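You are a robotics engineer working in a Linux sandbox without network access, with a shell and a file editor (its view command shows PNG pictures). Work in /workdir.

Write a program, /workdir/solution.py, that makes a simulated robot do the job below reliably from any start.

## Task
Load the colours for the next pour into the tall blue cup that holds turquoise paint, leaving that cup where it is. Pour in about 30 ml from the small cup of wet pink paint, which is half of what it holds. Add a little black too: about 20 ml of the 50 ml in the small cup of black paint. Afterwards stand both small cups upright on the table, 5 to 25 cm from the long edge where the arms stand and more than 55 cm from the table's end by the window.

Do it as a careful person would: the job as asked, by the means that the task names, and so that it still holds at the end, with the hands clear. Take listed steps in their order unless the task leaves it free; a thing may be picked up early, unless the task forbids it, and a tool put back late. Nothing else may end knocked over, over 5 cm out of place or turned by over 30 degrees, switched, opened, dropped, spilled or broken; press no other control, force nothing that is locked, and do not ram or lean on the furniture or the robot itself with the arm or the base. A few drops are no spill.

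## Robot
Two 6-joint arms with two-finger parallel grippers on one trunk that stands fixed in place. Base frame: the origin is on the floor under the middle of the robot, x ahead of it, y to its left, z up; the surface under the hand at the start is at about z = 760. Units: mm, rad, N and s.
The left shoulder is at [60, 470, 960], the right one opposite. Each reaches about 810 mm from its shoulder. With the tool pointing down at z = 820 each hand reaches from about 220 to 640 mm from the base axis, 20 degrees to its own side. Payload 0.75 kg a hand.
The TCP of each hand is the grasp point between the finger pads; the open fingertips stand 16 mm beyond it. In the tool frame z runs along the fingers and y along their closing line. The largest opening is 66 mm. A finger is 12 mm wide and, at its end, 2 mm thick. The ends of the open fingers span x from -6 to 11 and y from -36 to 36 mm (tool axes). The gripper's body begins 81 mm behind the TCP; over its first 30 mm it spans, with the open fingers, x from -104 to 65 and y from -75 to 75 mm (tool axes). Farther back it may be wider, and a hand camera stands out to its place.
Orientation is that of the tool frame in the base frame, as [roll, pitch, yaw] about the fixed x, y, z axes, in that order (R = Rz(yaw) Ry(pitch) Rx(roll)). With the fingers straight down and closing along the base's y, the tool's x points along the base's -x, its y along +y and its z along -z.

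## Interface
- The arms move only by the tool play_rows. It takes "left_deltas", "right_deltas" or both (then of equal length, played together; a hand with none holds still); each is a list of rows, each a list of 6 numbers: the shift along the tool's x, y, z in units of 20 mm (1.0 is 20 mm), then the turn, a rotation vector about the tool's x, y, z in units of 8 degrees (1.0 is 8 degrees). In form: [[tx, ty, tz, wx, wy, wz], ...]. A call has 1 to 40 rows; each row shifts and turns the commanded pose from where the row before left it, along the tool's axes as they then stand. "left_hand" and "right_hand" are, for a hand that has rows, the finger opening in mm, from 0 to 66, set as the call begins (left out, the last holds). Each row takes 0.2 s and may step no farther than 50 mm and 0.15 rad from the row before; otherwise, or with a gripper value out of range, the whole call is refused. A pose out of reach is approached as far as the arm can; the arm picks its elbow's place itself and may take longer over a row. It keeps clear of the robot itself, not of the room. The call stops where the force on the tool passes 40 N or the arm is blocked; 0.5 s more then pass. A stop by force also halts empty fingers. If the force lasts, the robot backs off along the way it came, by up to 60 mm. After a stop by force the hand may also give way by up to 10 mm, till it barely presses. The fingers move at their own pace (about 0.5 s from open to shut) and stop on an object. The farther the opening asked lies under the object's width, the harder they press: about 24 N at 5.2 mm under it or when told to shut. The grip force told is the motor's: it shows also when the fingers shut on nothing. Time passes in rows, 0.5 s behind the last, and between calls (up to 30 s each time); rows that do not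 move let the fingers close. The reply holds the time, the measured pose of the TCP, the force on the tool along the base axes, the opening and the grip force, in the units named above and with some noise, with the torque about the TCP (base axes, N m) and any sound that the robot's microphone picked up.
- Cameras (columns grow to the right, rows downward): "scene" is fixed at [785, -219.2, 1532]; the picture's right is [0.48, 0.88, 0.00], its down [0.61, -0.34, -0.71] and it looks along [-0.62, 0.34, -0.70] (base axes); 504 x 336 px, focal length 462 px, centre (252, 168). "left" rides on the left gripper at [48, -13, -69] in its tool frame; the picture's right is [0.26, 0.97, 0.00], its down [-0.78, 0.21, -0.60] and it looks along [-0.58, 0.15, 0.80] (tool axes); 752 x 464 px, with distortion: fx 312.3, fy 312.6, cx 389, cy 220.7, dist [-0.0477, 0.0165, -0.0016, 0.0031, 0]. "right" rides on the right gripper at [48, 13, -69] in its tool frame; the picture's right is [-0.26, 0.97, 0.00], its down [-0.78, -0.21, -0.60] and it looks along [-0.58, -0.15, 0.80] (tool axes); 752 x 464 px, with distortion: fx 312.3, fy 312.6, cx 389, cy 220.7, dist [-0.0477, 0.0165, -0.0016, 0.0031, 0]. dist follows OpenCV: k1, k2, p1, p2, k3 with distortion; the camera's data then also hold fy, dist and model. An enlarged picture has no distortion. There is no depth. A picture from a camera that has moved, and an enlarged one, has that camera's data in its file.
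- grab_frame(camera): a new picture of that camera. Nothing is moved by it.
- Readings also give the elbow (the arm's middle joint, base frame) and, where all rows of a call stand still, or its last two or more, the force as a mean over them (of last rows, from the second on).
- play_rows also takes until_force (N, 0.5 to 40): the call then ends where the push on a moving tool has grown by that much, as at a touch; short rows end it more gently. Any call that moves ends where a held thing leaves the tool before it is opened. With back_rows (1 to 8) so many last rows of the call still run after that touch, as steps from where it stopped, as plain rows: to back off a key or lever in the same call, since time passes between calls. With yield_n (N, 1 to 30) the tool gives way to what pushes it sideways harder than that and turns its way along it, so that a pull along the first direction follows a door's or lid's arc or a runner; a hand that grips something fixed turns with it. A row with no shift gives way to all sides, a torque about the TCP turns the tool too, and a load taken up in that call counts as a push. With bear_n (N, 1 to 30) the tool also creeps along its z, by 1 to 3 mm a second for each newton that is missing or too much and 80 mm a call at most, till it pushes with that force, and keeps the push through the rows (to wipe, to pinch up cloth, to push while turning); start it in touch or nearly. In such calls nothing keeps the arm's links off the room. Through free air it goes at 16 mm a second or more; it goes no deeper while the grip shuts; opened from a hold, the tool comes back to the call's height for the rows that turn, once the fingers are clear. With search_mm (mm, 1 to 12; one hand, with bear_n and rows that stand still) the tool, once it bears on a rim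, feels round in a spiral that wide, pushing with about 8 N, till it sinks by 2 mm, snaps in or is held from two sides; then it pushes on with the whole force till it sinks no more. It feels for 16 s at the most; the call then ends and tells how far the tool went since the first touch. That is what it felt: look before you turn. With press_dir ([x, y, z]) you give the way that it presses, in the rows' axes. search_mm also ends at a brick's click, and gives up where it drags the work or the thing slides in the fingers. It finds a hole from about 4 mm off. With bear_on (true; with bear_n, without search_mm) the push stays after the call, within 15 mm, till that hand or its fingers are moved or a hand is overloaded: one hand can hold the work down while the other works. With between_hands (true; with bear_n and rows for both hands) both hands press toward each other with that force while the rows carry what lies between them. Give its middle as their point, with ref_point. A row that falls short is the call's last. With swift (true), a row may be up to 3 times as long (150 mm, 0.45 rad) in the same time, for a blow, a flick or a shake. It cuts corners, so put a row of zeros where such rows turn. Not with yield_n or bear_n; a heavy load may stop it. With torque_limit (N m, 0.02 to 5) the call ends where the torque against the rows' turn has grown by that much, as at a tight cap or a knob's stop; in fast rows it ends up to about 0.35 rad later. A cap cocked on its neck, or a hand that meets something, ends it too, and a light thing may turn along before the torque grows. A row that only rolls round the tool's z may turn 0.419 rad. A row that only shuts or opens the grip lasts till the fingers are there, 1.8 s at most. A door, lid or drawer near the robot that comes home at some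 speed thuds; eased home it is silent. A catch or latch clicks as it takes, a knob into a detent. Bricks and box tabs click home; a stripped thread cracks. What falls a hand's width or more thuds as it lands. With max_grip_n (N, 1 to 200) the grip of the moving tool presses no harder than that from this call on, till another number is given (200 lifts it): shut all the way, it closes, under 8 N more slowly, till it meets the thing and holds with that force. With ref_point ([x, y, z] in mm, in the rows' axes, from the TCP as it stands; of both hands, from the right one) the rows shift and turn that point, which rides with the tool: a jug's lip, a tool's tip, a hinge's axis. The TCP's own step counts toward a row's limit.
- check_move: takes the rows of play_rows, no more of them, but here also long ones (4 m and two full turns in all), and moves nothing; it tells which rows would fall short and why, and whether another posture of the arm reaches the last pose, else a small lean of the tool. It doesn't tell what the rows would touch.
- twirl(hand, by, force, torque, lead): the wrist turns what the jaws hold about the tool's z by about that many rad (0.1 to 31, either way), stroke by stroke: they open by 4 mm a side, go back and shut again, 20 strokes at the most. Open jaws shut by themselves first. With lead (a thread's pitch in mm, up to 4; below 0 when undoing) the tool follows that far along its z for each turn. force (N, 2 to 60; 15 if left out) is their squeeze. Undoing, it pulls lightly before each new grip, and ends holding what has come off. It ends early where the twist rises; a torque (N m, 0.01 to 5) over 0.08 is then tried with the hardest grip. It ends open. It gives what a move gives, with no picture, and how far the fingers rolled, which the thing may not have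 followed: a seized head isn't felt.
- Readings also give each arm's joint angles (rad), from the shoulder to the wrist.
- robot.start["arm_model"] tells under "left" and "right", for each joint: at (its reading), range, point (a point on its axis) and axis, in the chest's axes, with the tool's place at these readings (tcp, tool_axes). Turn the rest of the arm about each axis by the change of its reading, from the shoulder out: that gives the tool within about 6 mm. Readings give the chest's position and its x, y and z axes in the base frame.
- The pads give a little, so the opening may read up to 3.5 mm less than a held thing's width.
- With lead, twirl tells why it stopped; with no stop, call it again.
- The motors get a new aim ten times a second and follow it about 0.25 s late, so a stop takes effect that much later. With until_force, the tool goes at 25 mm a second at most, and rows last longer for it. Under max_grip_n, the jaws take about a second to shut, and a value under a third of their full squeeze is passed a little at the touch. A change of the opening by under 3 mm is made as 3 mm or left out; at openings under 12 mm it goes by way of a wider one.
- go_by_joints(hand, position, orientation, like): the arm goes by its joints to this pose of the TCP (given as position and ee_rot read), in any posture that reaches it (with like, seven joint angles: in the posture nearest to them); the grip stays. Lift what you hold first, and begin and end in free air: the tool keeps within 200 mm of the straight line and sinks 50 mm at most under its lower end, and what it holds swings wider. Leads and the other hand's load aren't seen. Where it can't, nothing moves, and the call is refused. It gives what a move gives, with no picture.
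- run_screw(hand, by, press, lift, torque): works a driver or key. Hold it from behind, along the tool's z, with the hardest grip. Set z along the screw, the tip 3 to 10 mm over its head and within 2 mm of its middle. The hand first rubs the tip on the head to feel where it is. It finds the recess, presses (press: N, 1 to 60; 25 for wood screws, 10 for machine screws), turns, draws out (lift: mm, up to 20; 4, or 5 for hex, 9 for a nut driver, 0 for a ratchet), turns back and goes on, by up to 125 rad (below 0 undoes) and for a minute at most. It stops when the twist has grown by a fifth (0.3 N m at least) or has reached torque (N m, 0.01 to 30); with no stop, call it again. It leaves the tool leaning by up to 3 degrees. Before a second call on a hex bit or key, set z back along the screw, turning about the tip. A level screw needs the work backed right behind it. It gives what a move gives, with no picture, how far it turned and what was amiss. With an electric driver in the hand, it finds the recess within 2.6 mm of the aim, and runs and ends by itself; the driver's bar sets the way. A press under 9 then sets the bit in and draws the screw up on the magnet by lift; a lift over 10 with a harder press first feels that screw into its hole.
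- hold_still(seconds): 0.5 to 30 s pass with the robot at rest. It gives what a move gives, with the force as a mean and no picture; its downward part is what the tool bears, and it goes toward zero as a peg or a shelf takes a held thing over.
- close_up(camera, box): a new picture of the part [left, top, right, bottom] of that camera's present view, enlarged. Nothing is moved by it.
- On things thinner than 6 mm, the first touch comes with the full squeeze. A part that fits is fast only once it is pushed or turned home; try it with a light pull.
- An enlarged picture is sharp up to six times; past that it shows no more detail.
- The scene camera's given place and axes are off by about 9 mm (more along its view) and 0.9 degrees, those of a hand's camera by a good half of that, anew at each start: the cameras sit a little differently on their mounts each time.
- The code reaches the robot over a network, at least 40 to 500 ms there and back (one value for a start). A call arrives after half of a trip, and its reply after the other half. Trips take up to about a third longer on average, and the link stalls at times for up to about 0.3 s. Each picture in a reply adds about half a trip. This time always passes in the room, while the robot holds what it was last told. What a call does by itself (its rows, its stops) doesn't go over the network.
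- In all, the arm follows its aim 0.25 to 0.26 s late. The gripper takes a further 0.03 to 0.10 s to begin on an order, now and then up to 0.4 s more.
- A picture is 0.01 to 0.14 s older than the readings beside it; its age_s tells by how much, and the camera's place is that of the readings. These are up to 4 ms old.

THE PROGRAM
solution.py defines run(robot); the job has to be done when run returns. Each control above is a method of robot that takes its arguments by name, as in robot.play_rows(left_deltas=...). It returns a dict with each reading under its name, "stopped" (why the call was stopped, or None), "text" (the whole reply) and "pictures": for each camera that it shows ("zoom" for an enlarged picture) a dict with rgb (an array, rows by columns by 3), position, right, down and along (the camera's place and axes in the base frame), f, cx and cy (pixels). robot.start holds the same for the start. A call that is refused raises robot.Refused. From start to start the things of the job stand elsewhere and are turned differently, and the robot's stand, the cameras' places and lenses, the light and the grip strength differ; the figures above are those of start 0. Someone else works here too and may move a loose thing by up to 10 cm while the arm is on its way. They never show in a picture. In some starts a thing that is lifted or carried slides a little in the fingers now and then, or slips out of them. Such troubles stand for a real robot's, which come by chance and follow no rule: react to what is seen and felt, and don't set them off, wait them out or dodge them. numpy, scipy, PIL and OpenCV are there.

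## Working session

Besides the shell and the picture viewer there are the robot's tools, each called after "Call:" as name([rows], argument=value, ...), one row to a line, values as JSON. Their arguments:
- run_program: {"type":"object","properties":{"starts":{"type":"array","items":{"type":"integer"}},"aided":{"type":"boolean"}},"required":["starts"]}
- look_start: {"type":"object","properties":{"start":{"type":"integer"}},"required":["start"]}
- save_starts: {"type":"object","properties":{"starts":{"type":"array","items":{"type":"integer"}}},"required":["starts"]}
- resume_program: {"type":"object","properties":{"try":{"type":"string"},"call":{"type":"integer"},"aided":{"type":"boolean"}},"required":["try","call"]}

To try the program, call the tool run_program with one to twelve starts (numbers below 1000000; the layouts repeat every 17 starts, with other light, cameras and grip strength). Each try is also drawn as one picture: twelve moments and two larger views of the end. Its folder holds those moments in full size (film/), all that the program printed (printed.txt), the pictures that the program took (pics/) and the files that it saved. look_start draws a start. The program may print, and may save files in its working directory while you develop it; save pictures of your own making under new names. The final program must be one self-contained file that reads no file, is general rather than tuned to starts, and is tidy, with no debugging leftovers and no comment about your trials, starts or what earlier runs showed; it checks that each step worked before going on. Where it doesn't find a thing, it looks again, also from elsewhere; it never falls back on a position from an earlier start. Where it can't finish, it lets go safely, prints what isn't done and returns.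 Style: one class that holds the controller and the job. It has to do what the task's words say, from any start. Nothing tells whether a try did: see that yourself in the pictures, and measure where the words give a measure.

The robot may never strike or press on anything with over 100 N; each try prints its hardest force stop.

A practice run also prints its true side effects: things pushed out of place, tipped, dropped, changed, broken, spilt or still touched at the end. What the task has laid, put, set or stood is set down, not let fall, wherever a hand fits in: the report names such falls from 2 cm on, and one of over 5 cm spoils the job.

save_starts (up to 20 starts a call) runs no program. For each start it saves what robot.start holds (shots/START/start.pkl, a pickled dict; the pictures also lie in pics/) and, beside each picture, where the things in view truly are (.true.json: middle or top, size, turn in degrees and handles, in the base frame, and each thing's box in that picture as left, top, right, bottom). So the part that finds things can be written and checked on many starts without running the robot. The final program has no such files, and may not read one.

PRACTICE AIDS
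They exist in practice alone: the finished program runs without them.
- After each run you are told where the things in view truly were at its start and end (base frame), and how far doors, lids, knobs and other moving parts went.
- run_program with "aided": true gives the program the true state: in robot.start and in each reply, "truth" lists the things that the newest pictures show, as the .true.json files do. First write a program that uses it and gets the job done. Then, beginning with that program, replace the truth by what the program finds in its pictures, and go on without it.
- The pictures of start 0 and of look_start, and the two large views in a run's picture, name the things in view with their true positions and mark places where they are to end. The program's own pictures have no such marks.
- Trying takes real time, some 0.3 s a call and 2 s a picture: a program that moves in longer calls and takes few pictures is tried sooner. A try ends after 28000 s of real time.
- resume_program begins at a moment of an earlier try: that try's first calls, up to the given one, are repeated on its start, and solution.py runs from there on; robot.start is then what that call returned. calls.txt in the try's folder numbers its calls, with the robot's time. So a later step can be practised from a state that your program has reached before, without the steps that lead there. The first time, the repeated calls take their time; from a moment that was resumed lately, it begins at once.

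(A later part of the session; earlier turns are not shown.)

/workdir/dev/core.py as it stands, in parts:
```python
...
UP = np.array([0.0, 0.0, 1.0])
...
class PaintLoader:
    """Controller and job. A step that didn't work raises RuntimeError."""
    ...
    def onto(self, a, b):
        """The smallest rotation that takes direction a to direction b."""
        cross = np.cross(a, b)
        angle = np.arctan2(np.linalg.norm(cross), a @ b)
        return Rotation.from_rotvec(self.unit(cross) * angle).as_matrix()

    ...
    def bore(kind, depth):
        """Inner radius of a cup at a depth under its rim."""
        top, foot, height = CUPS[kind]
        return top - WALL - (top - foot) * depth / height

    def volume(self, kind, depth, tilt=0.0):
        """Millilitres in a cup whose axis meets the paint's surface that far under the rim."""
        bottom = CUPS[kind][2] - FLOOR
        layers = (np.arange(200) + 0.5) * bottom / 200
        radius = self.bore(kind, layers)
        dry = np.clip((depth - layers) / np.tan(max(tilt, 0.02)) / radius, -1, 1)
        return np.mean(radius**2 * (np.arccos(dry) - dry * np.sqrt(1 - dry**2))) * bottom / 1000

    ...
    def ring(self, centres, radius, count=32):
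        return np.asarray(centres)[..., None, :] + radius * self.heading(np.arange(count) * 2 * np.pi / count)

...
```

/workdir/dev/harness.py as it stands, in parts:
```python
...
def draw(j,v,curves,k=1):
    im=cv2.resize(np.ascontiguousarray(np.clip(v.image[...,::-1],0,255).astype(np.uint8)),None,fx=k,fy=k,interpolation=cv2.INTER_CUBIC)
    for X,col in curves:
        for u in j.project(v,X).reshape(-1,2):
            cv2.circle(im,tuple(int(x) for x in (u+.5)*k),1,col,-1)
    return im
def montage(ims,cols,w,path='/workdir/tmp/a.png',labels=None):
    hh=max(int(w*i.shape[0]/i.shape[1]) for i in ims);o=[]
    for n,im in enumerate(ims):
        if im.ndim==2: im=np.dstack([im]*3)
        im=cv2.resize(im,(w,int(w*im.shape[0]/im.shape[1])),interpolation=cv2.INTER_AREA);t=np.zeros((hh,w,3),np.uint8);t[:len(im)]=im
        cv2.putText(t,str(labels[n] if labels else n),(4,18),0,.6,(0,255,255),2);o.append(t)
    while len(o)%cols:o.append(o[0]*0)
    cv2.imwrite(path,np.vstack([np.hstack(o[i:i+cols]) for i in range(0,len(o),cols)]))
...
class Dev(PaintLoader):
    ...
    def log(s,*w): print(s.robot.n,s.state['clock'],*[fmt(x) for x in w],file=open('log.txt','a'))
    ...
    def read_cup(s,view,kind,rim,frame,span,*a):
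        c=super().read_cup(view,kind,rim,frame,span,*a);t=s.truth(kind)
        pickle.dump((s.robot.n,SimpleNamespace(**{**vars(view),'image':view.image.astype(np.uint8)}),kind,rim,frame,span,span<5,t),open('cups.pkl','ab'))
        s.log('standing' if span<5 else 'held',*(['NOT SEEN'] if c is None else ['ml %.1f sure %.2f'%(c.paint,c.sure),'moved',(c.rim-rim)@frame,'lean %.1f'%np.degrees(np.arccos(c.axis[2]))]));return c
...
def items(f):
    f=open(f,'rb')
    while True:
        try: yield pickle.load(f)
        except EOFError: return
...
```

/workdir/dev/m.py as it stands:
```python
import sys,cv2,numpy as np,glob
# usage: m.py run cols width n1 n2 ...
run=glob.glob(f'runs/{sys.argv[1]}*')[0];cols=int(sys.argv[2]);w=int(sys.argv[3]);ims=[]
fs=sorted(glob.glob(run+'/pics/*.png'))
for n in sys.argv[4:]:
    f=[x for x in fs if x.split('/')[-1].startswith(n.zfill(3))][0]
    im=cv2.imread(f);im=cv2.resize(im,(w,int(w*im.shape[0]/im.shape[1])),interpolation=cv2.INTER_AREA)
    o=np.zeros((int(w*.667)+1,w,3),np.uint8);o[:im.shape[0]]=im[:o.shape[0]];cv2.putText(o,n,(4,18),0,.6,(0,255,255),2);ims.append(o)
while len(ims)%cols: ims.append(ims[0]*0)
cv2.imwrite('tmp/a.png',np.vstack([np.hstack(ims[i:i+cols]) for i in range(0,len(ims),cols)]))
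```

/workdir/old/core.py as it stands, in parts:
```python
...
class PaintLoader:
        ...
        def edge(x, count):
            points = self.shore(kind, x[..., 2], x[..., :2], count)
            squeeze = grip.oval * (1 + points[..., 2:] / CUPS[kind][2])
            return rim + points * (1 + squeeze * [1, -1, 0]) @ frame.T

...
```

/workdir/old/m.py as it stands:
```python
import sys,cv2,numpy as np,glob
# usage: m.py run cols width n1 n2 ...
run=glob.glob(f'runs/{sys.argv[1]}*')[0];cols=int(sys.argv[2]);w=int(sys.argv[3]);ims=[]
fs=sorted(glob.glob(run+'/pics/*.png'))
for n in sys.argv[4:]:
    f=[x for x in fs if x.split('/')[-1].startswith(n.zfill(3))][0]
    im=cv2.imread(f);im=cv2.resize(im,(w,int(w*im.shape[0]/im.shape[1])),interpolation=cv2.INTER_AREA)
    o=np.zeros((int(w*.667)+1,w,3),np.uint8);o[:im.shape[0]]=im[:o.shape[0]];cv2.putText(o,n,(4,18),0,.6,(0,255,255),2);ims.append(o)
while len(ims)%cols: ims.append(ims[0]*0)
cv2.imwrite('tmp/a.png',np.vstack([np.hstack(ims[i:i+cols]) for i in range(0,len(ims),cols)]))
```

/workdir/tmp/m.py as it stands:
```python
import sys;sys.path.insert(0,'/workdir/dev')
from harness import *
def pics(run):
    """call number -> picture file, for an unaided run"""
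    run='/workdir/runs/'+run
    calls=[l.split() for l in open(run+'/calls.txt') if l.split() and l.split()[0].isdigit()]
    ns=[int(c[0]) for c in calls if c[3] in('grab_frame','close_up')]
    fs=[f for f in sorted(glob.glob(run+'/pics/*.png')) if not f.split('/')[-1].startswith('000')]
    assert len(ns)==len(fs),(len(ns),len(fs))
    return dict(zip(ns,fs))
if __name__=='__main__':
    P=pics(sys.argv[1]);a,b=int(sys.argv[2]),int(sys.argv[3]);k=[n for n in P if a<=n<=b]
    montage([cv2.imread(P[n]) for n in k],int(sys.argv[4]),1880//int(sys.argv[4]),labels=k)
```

View /workdir/tmp/a.png

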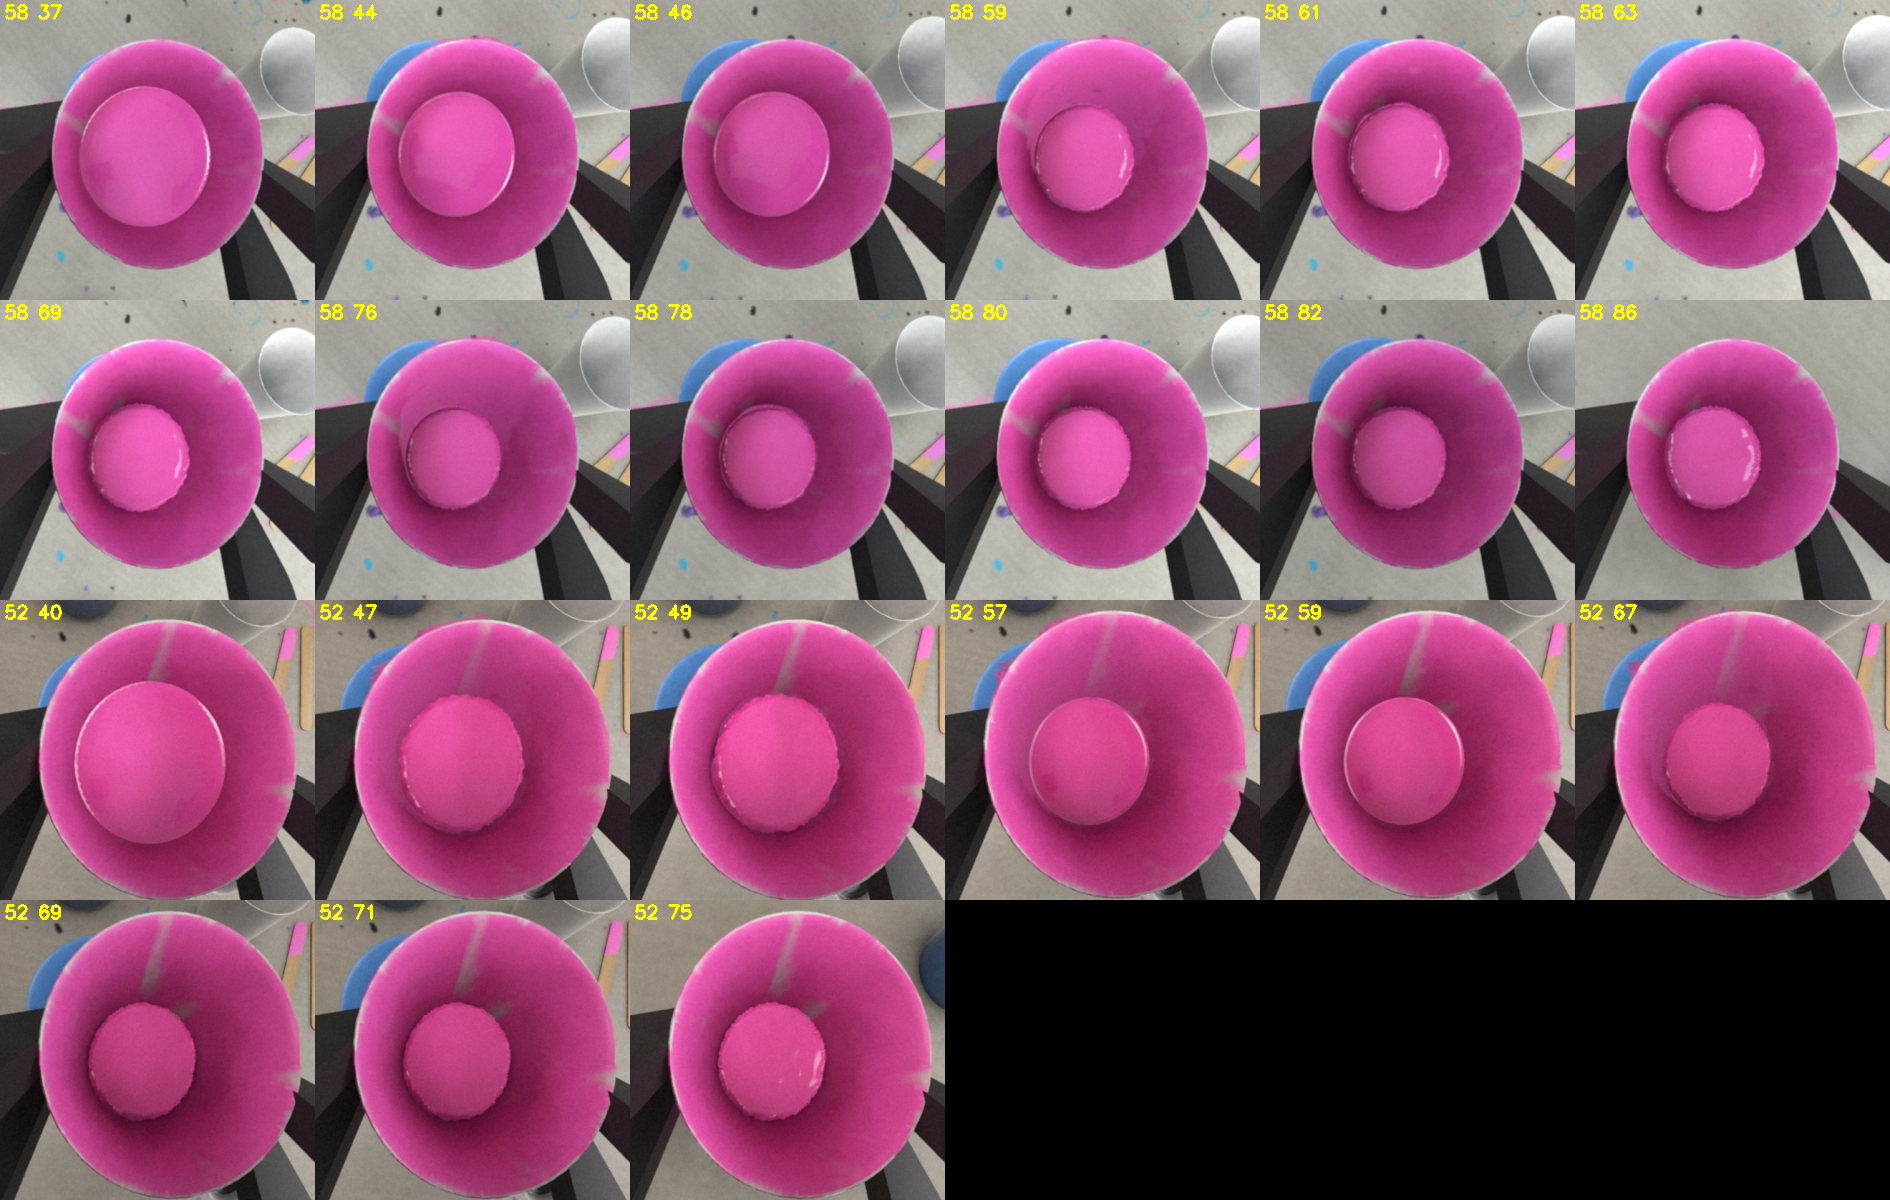

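```bash
cd /workdir; cat > tmp/w8.py <<'E'
import sys,re;sys.path.insert(0,'/workdir/dev')
from harness import *
s=PaintLoader.__new__(PaintLoader)
D={'pink':[],'black':[]}
for r in sorted(glob.glob('/workdir/runs/01[789]*')+glob.glob('/workdir/runs/021*')):
    t=re.findall(r'(\w+) cup holds (\d+) of its (\d+)',open(r+'/printed.txt').read());lines=open(r+'/log.txt').read().split('\n')
    kind=None;last={};cur=None;seq=[]
    for l in lines:
        w=l.split()
        if len(w)<3: continue
        if w[2]=='plan': kind=w[3]
        if w[2]=='tilt': cur=dict(kind=kind,read=float(w[5]),true=float(w[7]),before=last[kind],r=[],run=r[-11:]);seq.append(cur)
        elif w[2]=='held' and w[3]=='ml':
            if cur is not None and len(cur['r'])<4 and not cur.get('done'):
                cur['r'].append(float(w[4]));x=cur['r']
                if len(x)==4 or len(x)>1 and abs(x[-1]-x[-2])<0.4: cur['done']=1;cur['after']=last[kind]=max(x[-2:])
            elif not any(c['kind']==kind for c in seq): last[kind]=max(last.get(kind,0),float(w[4]))
    for c in seq:
        if 'after' in c: D[c['kind']].append(c)
pickle.dump(D,open('/workdir/tmp/rounds.pkl','wb'))
for k,d in D.items():
    st=lambda deg:s.volume(k,s.bore(k,0)*np.tan(np.radians(deg)),np.radians(deg))
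    def model(x,c):
        z=st(c['true']-x[0]);return min(c['before'],z+x[1]*(c['before']-z))
    for x0,fix in (([3,0.],1),([3,.2],0)):
        f=least_squares(lambda x:[model([x[0],0 if fix else x[1]],c)-c['after'] for c in d],x0,loss='soft_l1');print(k,len(d),f.x,np.std(f.fun))
    for c,e in sorted(zip(d,f.fun),key=lambda a:a[0]['before']-a[0]['after']): print('  ',c['run'],c['before'],c['after'],c['true'],'static %.1f res %.1f'%(st(c['true']),e))
E
python3 tmp/w8.py
```

```text
pink 65 [3.6 0. ] 2.098063110322947
pink 65 [2.5 0.1] 2.0396249190481894
   /017_start8 34.8 36.6 52.0 static 37.7 res -1.8
   021_start52 32.5 34.3 49.0 static 43.9 res -1.8
   021_start52 34.3 34.4 52.0 static 37.7 res -0.1
   /019_start5 31.7 31.3 57.0 static 27.8 res 0.4
   021_start52 34.4 33.5 54.0 static 33.6 res 0.9
   021_start52 33.5 32.6 56.0 static 29.7 res 0.9
   /019_start5 31.3 30.1 58.0 static 26.0 res 0.7
   021_start52 38.1 36.5 52.0 static 37.7 res 1.6
   021_start52 34.2 32.5 56.0 static 29.7 res 1.7
   /019_start6 31.7 29.9 60.0 static 22.5 res -2.2
   017_start13 37.8 35.9 57.0 static 27.8 res -2.5
   /017_start8 36.6 34.7 56.0 static 29.7 res 0.3
   021_start52 36.5 34.2 54.0 static 33.6 res 2.3
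   021_start52 32.6 30.0 58.0 static 26.0 res 1.0
   018_start12 31.5 28.7 60.0 static 22.5 res -1.1
   /019_start7 31.4 28.1 60.0 static 22.5 res -0.5
   /017_start8 34.7 31.1 58.0 static 26.0 res 0.2
   018_start15 31.0 27.4 61.0 static 20.8 res -1.4
   /019_start5 36.0 31.7 58.0 static 26.0 res -0.2
   021_start52 59.7 54.0 48.0 static 46.0 res -1.7
   017_start13 35.9 30.1 60.0 static 22.5 res -1.8
   /017_start1 32.3 25.9 61.0 static 20.8 res 0.3
   019_start15 59.7 53.3 48.0 static 46.0 res -1.0
   017_start10 36.8 29.7 58.0 static 26.0 res 1.9
   018_start12 39.0 31.5 59.0 static 24.2 res -1.2
   /017_start8 43.6 34.8 56.0 static 29.7 res 1.2
   /019_start0 59.4 50.5 50.0 static 41.8 res -1.6
   /018_start7 58.8 48.5 51.0 static 39.8 res -1.4
   018_start16 40.5 29.9 60.0 static 22.5 res -0.9
   021_start56 41.6 30.6 60.0 static 22.5 res -1.5
   021_start58 42.8 31.3 58.0 static 26.0 res 1.2
   /018_start2 59.4 47.9 51.0 static 39.8 res -0.8
   /018_start9 43.1 31.3 60.0 static 22.5 res -2.0
   /017_start1 59.6 47.8 50.0 static 41.8 res 1.1
   018_start15 58.8 46.9 51.0 static 39.8 res 0.2
   /018_start6 43.1 31.0 60.0 static 22.5 res -1.7
   /019_start7 59.1 47.0 51.0 static 39.8 res 0.1
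   /019_start6 43.9 31.7 59.0 static 24.2 res -0.7
   /019_start9 43.9 30.7 60.0 static 22.5 res -1.2
   017_start16 39.8 26.5 60.0 static 22.5 res 2.3
   021_start51 59.1 45.6 50.0 static 41.8 res 3.2
   /017_start1 47.8 32.3 59.0 static 24.2 res -0.7
   /019_start9 59.4 43.9 52.0 static 37.7 res 1.5
   /019_start7 47.0 31.4 60.0 static 22.5 res -1.5
   /019_start6 59.6 43.9 53.0 static 35.6 res -0.3
   018_start15 46.9 31.0 60.0 static 22.5 res -1.1
   021_start52 54.0 38.1 57.0 static 27.8 res -2.3
   021_start51 45.6 29.7 58.0 static 26.0 res 3.2
   /017_start8 59.7 43.6 51.0 static 39.8 res 3.6
   /018_start9 59.5 43.1 53.0 static 35.6 res 0.5
   /018_start6 59.6 43.1 53.0 static 35.6 res 0.5
   021_start58 59.5 42.8 51.0 static 39.8 res 4.4
   /018_start2 47.9 30.7 60.0 static 22.5 res -0.7
   021_start56 59.3 41.6 54.0 static 33.6 res 0.2
   018_start16 58.9 40.5 54.0 static 33.6 res 1.2
   /018_start7 48.5 29.6 61.0 static 20.8 res -1.0
   017_start16 58.8 39.8 55.0 static 31.6 res 0.2
   /019_start0 50.5 31.2 61.0 static 20.8 res -2.3
   /017_start5 58.7 38.4 55.0 static 31.6 res 1.5
   018_start12 59.5 39.0 54.0 static 33.6 res 2.8
   017_start13 59.3 37.8 52.0 static 37.7 res 7.6
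   019_start15 53.3 31.4 60.0 static 22.5 res -0.6
   017_start10 59.1 36.8 54.0 static 33.6 res 5.0
   /019_start5 58.7 36.0 55.0 static 31.6 res 3.9
   /018_start5 59.0 30.1 58.0 static 26.0 res 4.8
black 49 [2. 0.] 1.2683334239817936
black 49 [ 2.1 -0. ] 1.273751332435036
   /017_start1 34.9 34.7 51.0 static 30.3 res -1.1
   /017_start8 31.6 30.9 50.0 static 31.8 res 0.7
   /017_start8 30.9 29.3 52.0 static 28.7 res 1.6
   021_start58 30.4 27.8 55.0 static 24.2 res -0.5
   018_start12 30.6 28.0 55.0 static 24.2 res -0.7
   /018_start6 31.3 27.8 55.0 static 24.2 res -0.5
   /019_start6 35.8 31.4 53.0 static 27.2 res -1.0
   /017_start1 34.7 29.9 54.0 static 25.7 res -1.1
   021_start51 30.9 26.0 54.0 static 25.7 res 2.9
   /018_start2 34.5 29.4 54.0 static 25.7 res -0.6
   017_start13 31.4 25.9 55.0 static 24.2 res 1.4
   019_start15 31.3 25.8 56.0 static 22.7 res -0.1
   018_start12 36.3 30.6 54.0 static 25.7 res -1.9
   018_start16 33.7 27.6 54.0 static 25.7 res 1.2
   021_start58 36.5 30.4 53.0 static 27.2 res -0.1
   /018_start9 36.5 29.9 54.0 static 25.7 res -1.2
   /019_start6 31.4 24.7 55.0 static 24.2 res 2.6
   018_start15 36.6 29.8 54.0 static 25.7 res -1.1
   /018_start6 38.1 31.3 53.0 static 27.2 res -1.0
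   021_start52 33.7 26.9 54.0 static 25.7 res 1.9
   /019_start5 35.9 28.7 54.0 static 25.7 res 0.0
   021_start51 48.6 41.4 44.0 static 40.7 res 2.0
   /018_start5 35.1 27.4 54.0 static 25.7 res 1.4
   /019_start9 37.9 30.1 54.0 static 25.7 res -1.4
   /019_start7 38.0 30.1 54.0 static 25.7 res -1.4
   /019_start0 39.4 31.1 53.0 static 27.2 res -0.9
   /018_start7 48.5 40.0 47.0 static 36.4 res -0.8
   017_start10 37.4 28.6 53.0 static 27.2 res 1.7
   /018_start6 48.3 38.1 47.0 static 36.4 res 1.1
   /019_start7 48.2 38.0 48.0 static 34.9 res -0.2
   021_start51 41.4 30.9 53.0 static 27.2 res -0.7
   /018_start7 40.0 29.3 55.0 static 24.2 res -2.3
   /019_start0 50.2 39.4 47.0 static 36.4 res -0.2
   /019_start9 49.0 37.9 48.0 static 34.9 res -0.2
   017_start10 49.1 37.4 47.0 static 36.4 res 1.8
   021_start58 48.4 36.5 48.0 static 34.9 res 1.3
   018_start15 48.7 36.6 49.0 static 33.4 res -0.3
   /019_start5 48.0 35.9 49.0 static 33.4 res 0.4
   018_start12 48.5 36.3 49.0 static 33.4 res -0.0
   /018_start9 48.7 36.5 49.0 static 33.4 res -0.2
   /018_start5 47.4 35.1 49.0 static 33.4 res 1.2
   /019_start6 48.4 35.8 48.0 static 34.9 res 2.0
   /018_start2 48.0 34.5 50.0 static 31.8 res 0.2
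   021_start52 47.2 33.7 50.0 static 31.8 res 1.1
   /017_start1 48.8 34.9 48.0 static 34.9 res 2.8
   018_start16 48.0 33.7 50.0 static 31.8 res 1.0
   017_start13 48.0 31.4 53.0 static 27.2 res -1.4
   /017_start8 48.2 31.6 52.0 static 28.7 res -0.0
   019_start15 48.5 31.3 52.0 static 28.7 res 0.3
```

```bash
cd /workdir; cat > tmp/w9.py <<'E'
import sys,os;sys.path.insert(0,'/workdir/dev')
from harness import *
s=PaintLoader.__new__(PaintLoader)
ims=[];lab=[]
for n,view,kind,rim,frame,span,st,t in items('/workdir/runs/021_start56/cups.pkl'):
    if kind=='black' and n in (82,85,122,125):
        view.image=view.image.astype(np.float32);c=s.read_cup(view,kind,rim,frame,span)
        im=draw(s,view,[(c.edge[::2],(0,255,255)),(c.rim+s.ring(np.zeros(3),27.7,64)@frame.T,(0,0,255))],1)
        ims.append(im);lab.append(f'{n} {c.paint:.1f}');print(n,view.place-rim,view.place-t[0]-27.5*UP,c.axis)
montage(ims,4,470,labels=lab)
rows=[]
for f in sorted(glob.glob('/workdir/runs/01[789]*/cups.pkl')+glob.glob('/workdir/runs/021*/cups.pkl')):
    seen=set()
    for n,view,kind,rim,frame,span,st,t in items(f):
        if st and kind not in seen and t:
            seen.add(kind);view.image=view.image.astype(np.float32);c=s.read_cup(view,kind,rim,frame,span)
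            c2=s.read_cup(view,kind,c.rim,s.onto(frame[:,2],c.axis)@frame,span) or c
            d=view.place-c.rim;off=np.linalg.norm(d-c.axis*(d@c.axis))
            rows.append((kind,off,c.paint,c2.paint,c.sure,np.degrees(np.arccos(c.axis[2])),np.degrees(np.arccos(c2.axis[2])),f[14:26]))
for r in sorted(rows): print('%s off %.0f ml %.1f %.1f sure %.2f lean %.1f %.1f %s'%r)
E
python3 tmp/w9.py
```

```text
82 [ 23.8  36.9 114.3] [ 22.7  39.5 109.5] [-0.   0.1  1. ]
82 [ 23.6  36.8 115.1] [ 22.7  39.5 109.5] [0.  0.1 1. ]
85 [ 17.7  36.7 113. ] [ 17.4  44.1 103.4] [ 0.1 -0.   1. ]
85 [ 18.1  40.  118.7] [ 17.4  44.1 103.4] [ 0.2 -0.1  1. ]
122 [ 28.4  32.7 115.2] [ 27.9  35.  109.8] [-0.   0.1  1. ]
122 [ 28.6  32.7 115.8] [ 27.9  35.  109.8] [0.1 0.1 1. ]
125 [ 20.4  35.4 112.1] [ 20.2  40.7 101.8] [0.1 0.  1. ]
125 [ 20.8  36.8 112.3] [ 20.2  40.7 101.8] [0.2 0.1 1. ]
black off 8 ml 45.4 47.3 sure 0.92 lean 3.3 2.5 018_start16/
black off 11 ml 44.4 43.9 sure 0.91 lean 5.0 5.7 021_start51/
black off 14 ml 46.8 46.8 sure 0.99 lean 4.0 4.6 019_start6/c
black off 14 ml 45.8 47.2 sure 0.93 lean 3.6 2.8 017_start16/
black off 16 ml 44.6 47.3 sure 0.91 lean 5.3 3.3 019_start9/c
black off 16 ml 44.8 44.0 sure 0.92 lean 6.2 7.0 019_start0/c
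black off 17 ml 44.6 47.4 sure 0.92 lean 5.6 3.5 018_start9/c
black off 18 ml 43.5 46.8 sure 0.89 lean 5.6 3.2 018_start7/c
black off 18 ml 45.0 44.4 sure 0.96 lean 5.4 6.1 021_start52/
black off 19 ml 43.7 46.8 sure 0.91 lean 5.9 3.4 019_start7/c
black off 20 ml 43.5 46.7 sure 0.89 lean 6.1 3.6 021_start58/
black off 21 ml 45.5 45.4 sure 0.99 lean 2.2 2.4 018_start6/c
black off 23 ml 44.9 45.1 sure 0.97 lean 5.3 5.6 017_start1/c
black off 23 ml 45.2 45.6 sure 0.95 lean 3.4 3.4 017_start13/
black off 28 ml 44.6 46.4 sure 0.89 lean 4.2 2.9 017_start8/c
black off 30 ml 46.8 47.0 sure 1.00 lean 2.0 2.0 018_start2/c
black off 31 ml 46.3 46.1 sure 0.95 lean 1.3 1.4 018_start12/
black off 31 ml 46.4 46.5 sure 0.95 lean 1.4 1.6 019_start5/c
black off 31 ml 46.6 46.4 sure 0.96 lean 1.4 1.6 018_start15/
black off 32 ml 46.8 46.8 sure 0.98 lean 1.5 1.6 019_start15/
black off 34 ml 46.7 45.8 sure 0.96 lean 2.0 2.4 017_start10/
black off 36 ml 45.1 46.3 sure 0.85 lean 3.4 3.0 018_start5/c
black off 38 ml 44.9 41.0 sure 0.81 lean 4.1 6.3 021_start56/
pink off 21 ml 57.1 57.1 sure 0.97 lean 0.6 0.7 018_start16/
pink off 21 ml 58.0 57.8 sure 0.97 lean 2.9 3.6 021_start52/
pink off 21 ml 57.0 57.0 sure 0.96 lean 0.5 0.6 017_start16/
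pink off 23 ml 57.8 57.6 sure 0.94 lean 3.0 3.5 017_start10/
pink off 24 ml 57.9 57.6 sure 0.96 lean 2.7 3.3 017_start1/c
pink off 25 ml 57.4 57.4 sure 0.93 lean 0.9 1.0 021_start51/
pink off 25 ml 57.9 57.7 sure 0.90 lean 2.1 2.4 018_start9/c
pink off 26 ml 58.0 58.0 sure 0.92 lean 2.0 2.2 019_start9/c
pink off 26 ml 57.6 57.9 sure 0.95 lean 1.6 1.7 019_start7/c
pink off 27 ml 57.8 57.9 sure 0.91 lean 0.5 0.5 018_start6/c
pink off 27 ml 58.0 58.0 sure 0.91 lean 0.5 0.6 019_start6/c
pink off 28 ml 57.1 57.2 sure 0.95 lean 0.8 0.8 018_start2/c
pink off 28 ml 58.0 58.0 sure 0.89 lean 1.0 1.1 017_start13/
pink off 28 ml 57.6 57.7 sure 0.95 lean 1.8 1.9 018_start7/c
pink off 28 ml 57.9 57.7 sure 0.93 lean 1.9 2.2 021_start58/
pink off 28 ml 57.3 57.3 sure 0.94 lean 2.7 3.0 017_start5/c
pink off 29 ml 57.5 57.5 sure 0.91 lean 1.8 2.1 021_start56/
pink off 29 ml 57.5 57.4 sure 0.94 lean 2.7 3.0 019_start5/c
pink off 29 ml 57.2 57.2 sure 0.95 lean 2.6 2.9 018_start5/c
pink off 31 ml 57.7 57.6 sure 0.96 lean 1.2 1.4 019_start0/c
pink off 31 ml 58.0 58.0 sure 0.81 lean 1.5 1.8 018_start12/
pink off 34 ml 57.5 57.5 sure 0.88 lean 1.6 1.8 017_start8/c
pink off 45 ml 57.7 58.1 sure 0.80 lean 1.5 1.3 019_start15/
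pink off 45 ml 57.8 58.2 sure 0.80 lean 1.4 1.2 018_start15/
```

View /workdir/tmp/a.png

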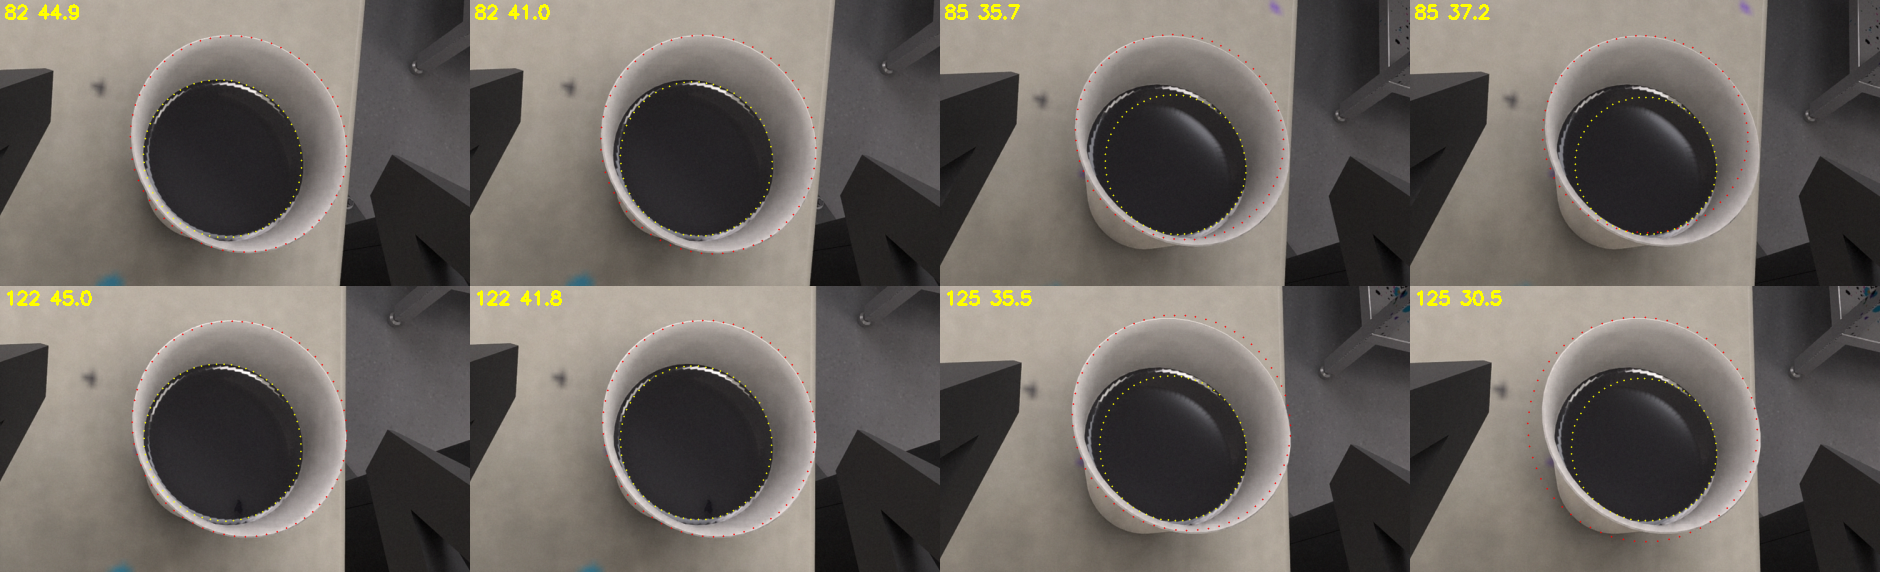

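```bash
cd /workdir; awk 'NR>30 && $1<150 {d=$2-p; printf "%s:%s(%.0f) ", $1,substr($4,1,1),d} {p=$2}' runs/020_start51/calls.txt; cat > tmp/m2.py <<'E'
import sys;sys.path.insert(0,'/workdir/dev');sys.path.insert(0,'/workdir/tmp')
from m import *
P=pics('020_start51');k=[n for n in P if 30<=n<=100 and 'scene' not in P[n]]
montage([cv2.imread(P[n])[0:440,160:660] for n in k],7,270,labels=k)
E
python3 tmp/m2.py
```

```text
31:g(0) 32:p(4) 33:g(0) 34:p(4) 35:g(0) 36:p(2) 37:g(0) 38:p(4) 39:g(0) 40:p(4) 41:h(3) 42:p(4) 43:h(11) 44:g(0) 45:h(9) 46:g(0) 47:g(1) 48:p(4) 49:g(0) 50:p(4) 51:h(3) 52:p(4) 53:h(11) 54:g(0) 55:h(10) 56:g(0) 57:g(1) 58:p(4) 59:g(0) 60:p(3) 61:h(3) 62:p(4) 63:h(11) 64:g(0) 65:h(10) 66:g(0) 67:g(1) 68:p(4) 69:g(0) 70:p(3) 71:h(3) 72:p(4) 73:h(11) 74:g(0) 75:h(10) 76:g(0) 77:g(1) 78:p(2) 79:p(4) 80:p(3) 81:g(0) 82:p(4) 83:p(2) 84:p(2) 85:p(2) 86:p(1) 87:g(0) 88:c(0) 89:p(3) 90:p(1) 91:p(2) 92:p(2) 93:g(2) 94:g(0) 95:g(1) 96:g(2) 97:g(0) 98:p(2) 99:g(0) 100:p(3) 101:g(0) 102:c(0) 103:p(4) 104:p(2) 105:g(0) 106:p(2) 107:g(0) 108:p(3) 109:p(2) 110:g(0) 111:p(4) 112:g(0) 113:p(4) 114:g(0) 115:p(2) 116:g(0) 117:p(4) 118:g(0) 119:p(2) 120:h(3) 121:p(4) 122:h(11) 123:g(0) 124:h(9) 125:g(0) 126:g(1) 127:p(4) 128:g(0) 129:p(2) 130:h(3) 131:p(4) 132:h(11) 133:g(0) 134:h(9) 135:g(0) 136:g(1) 137:p(4) 138:g(0) 139:p(2) 140:h(3) 141:p(4) 142:h(11) 143:g(0) 144:h(9) 145:g(0) 146:g(1) 147:p(4) 148:g(0) 149:p(3) 
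```

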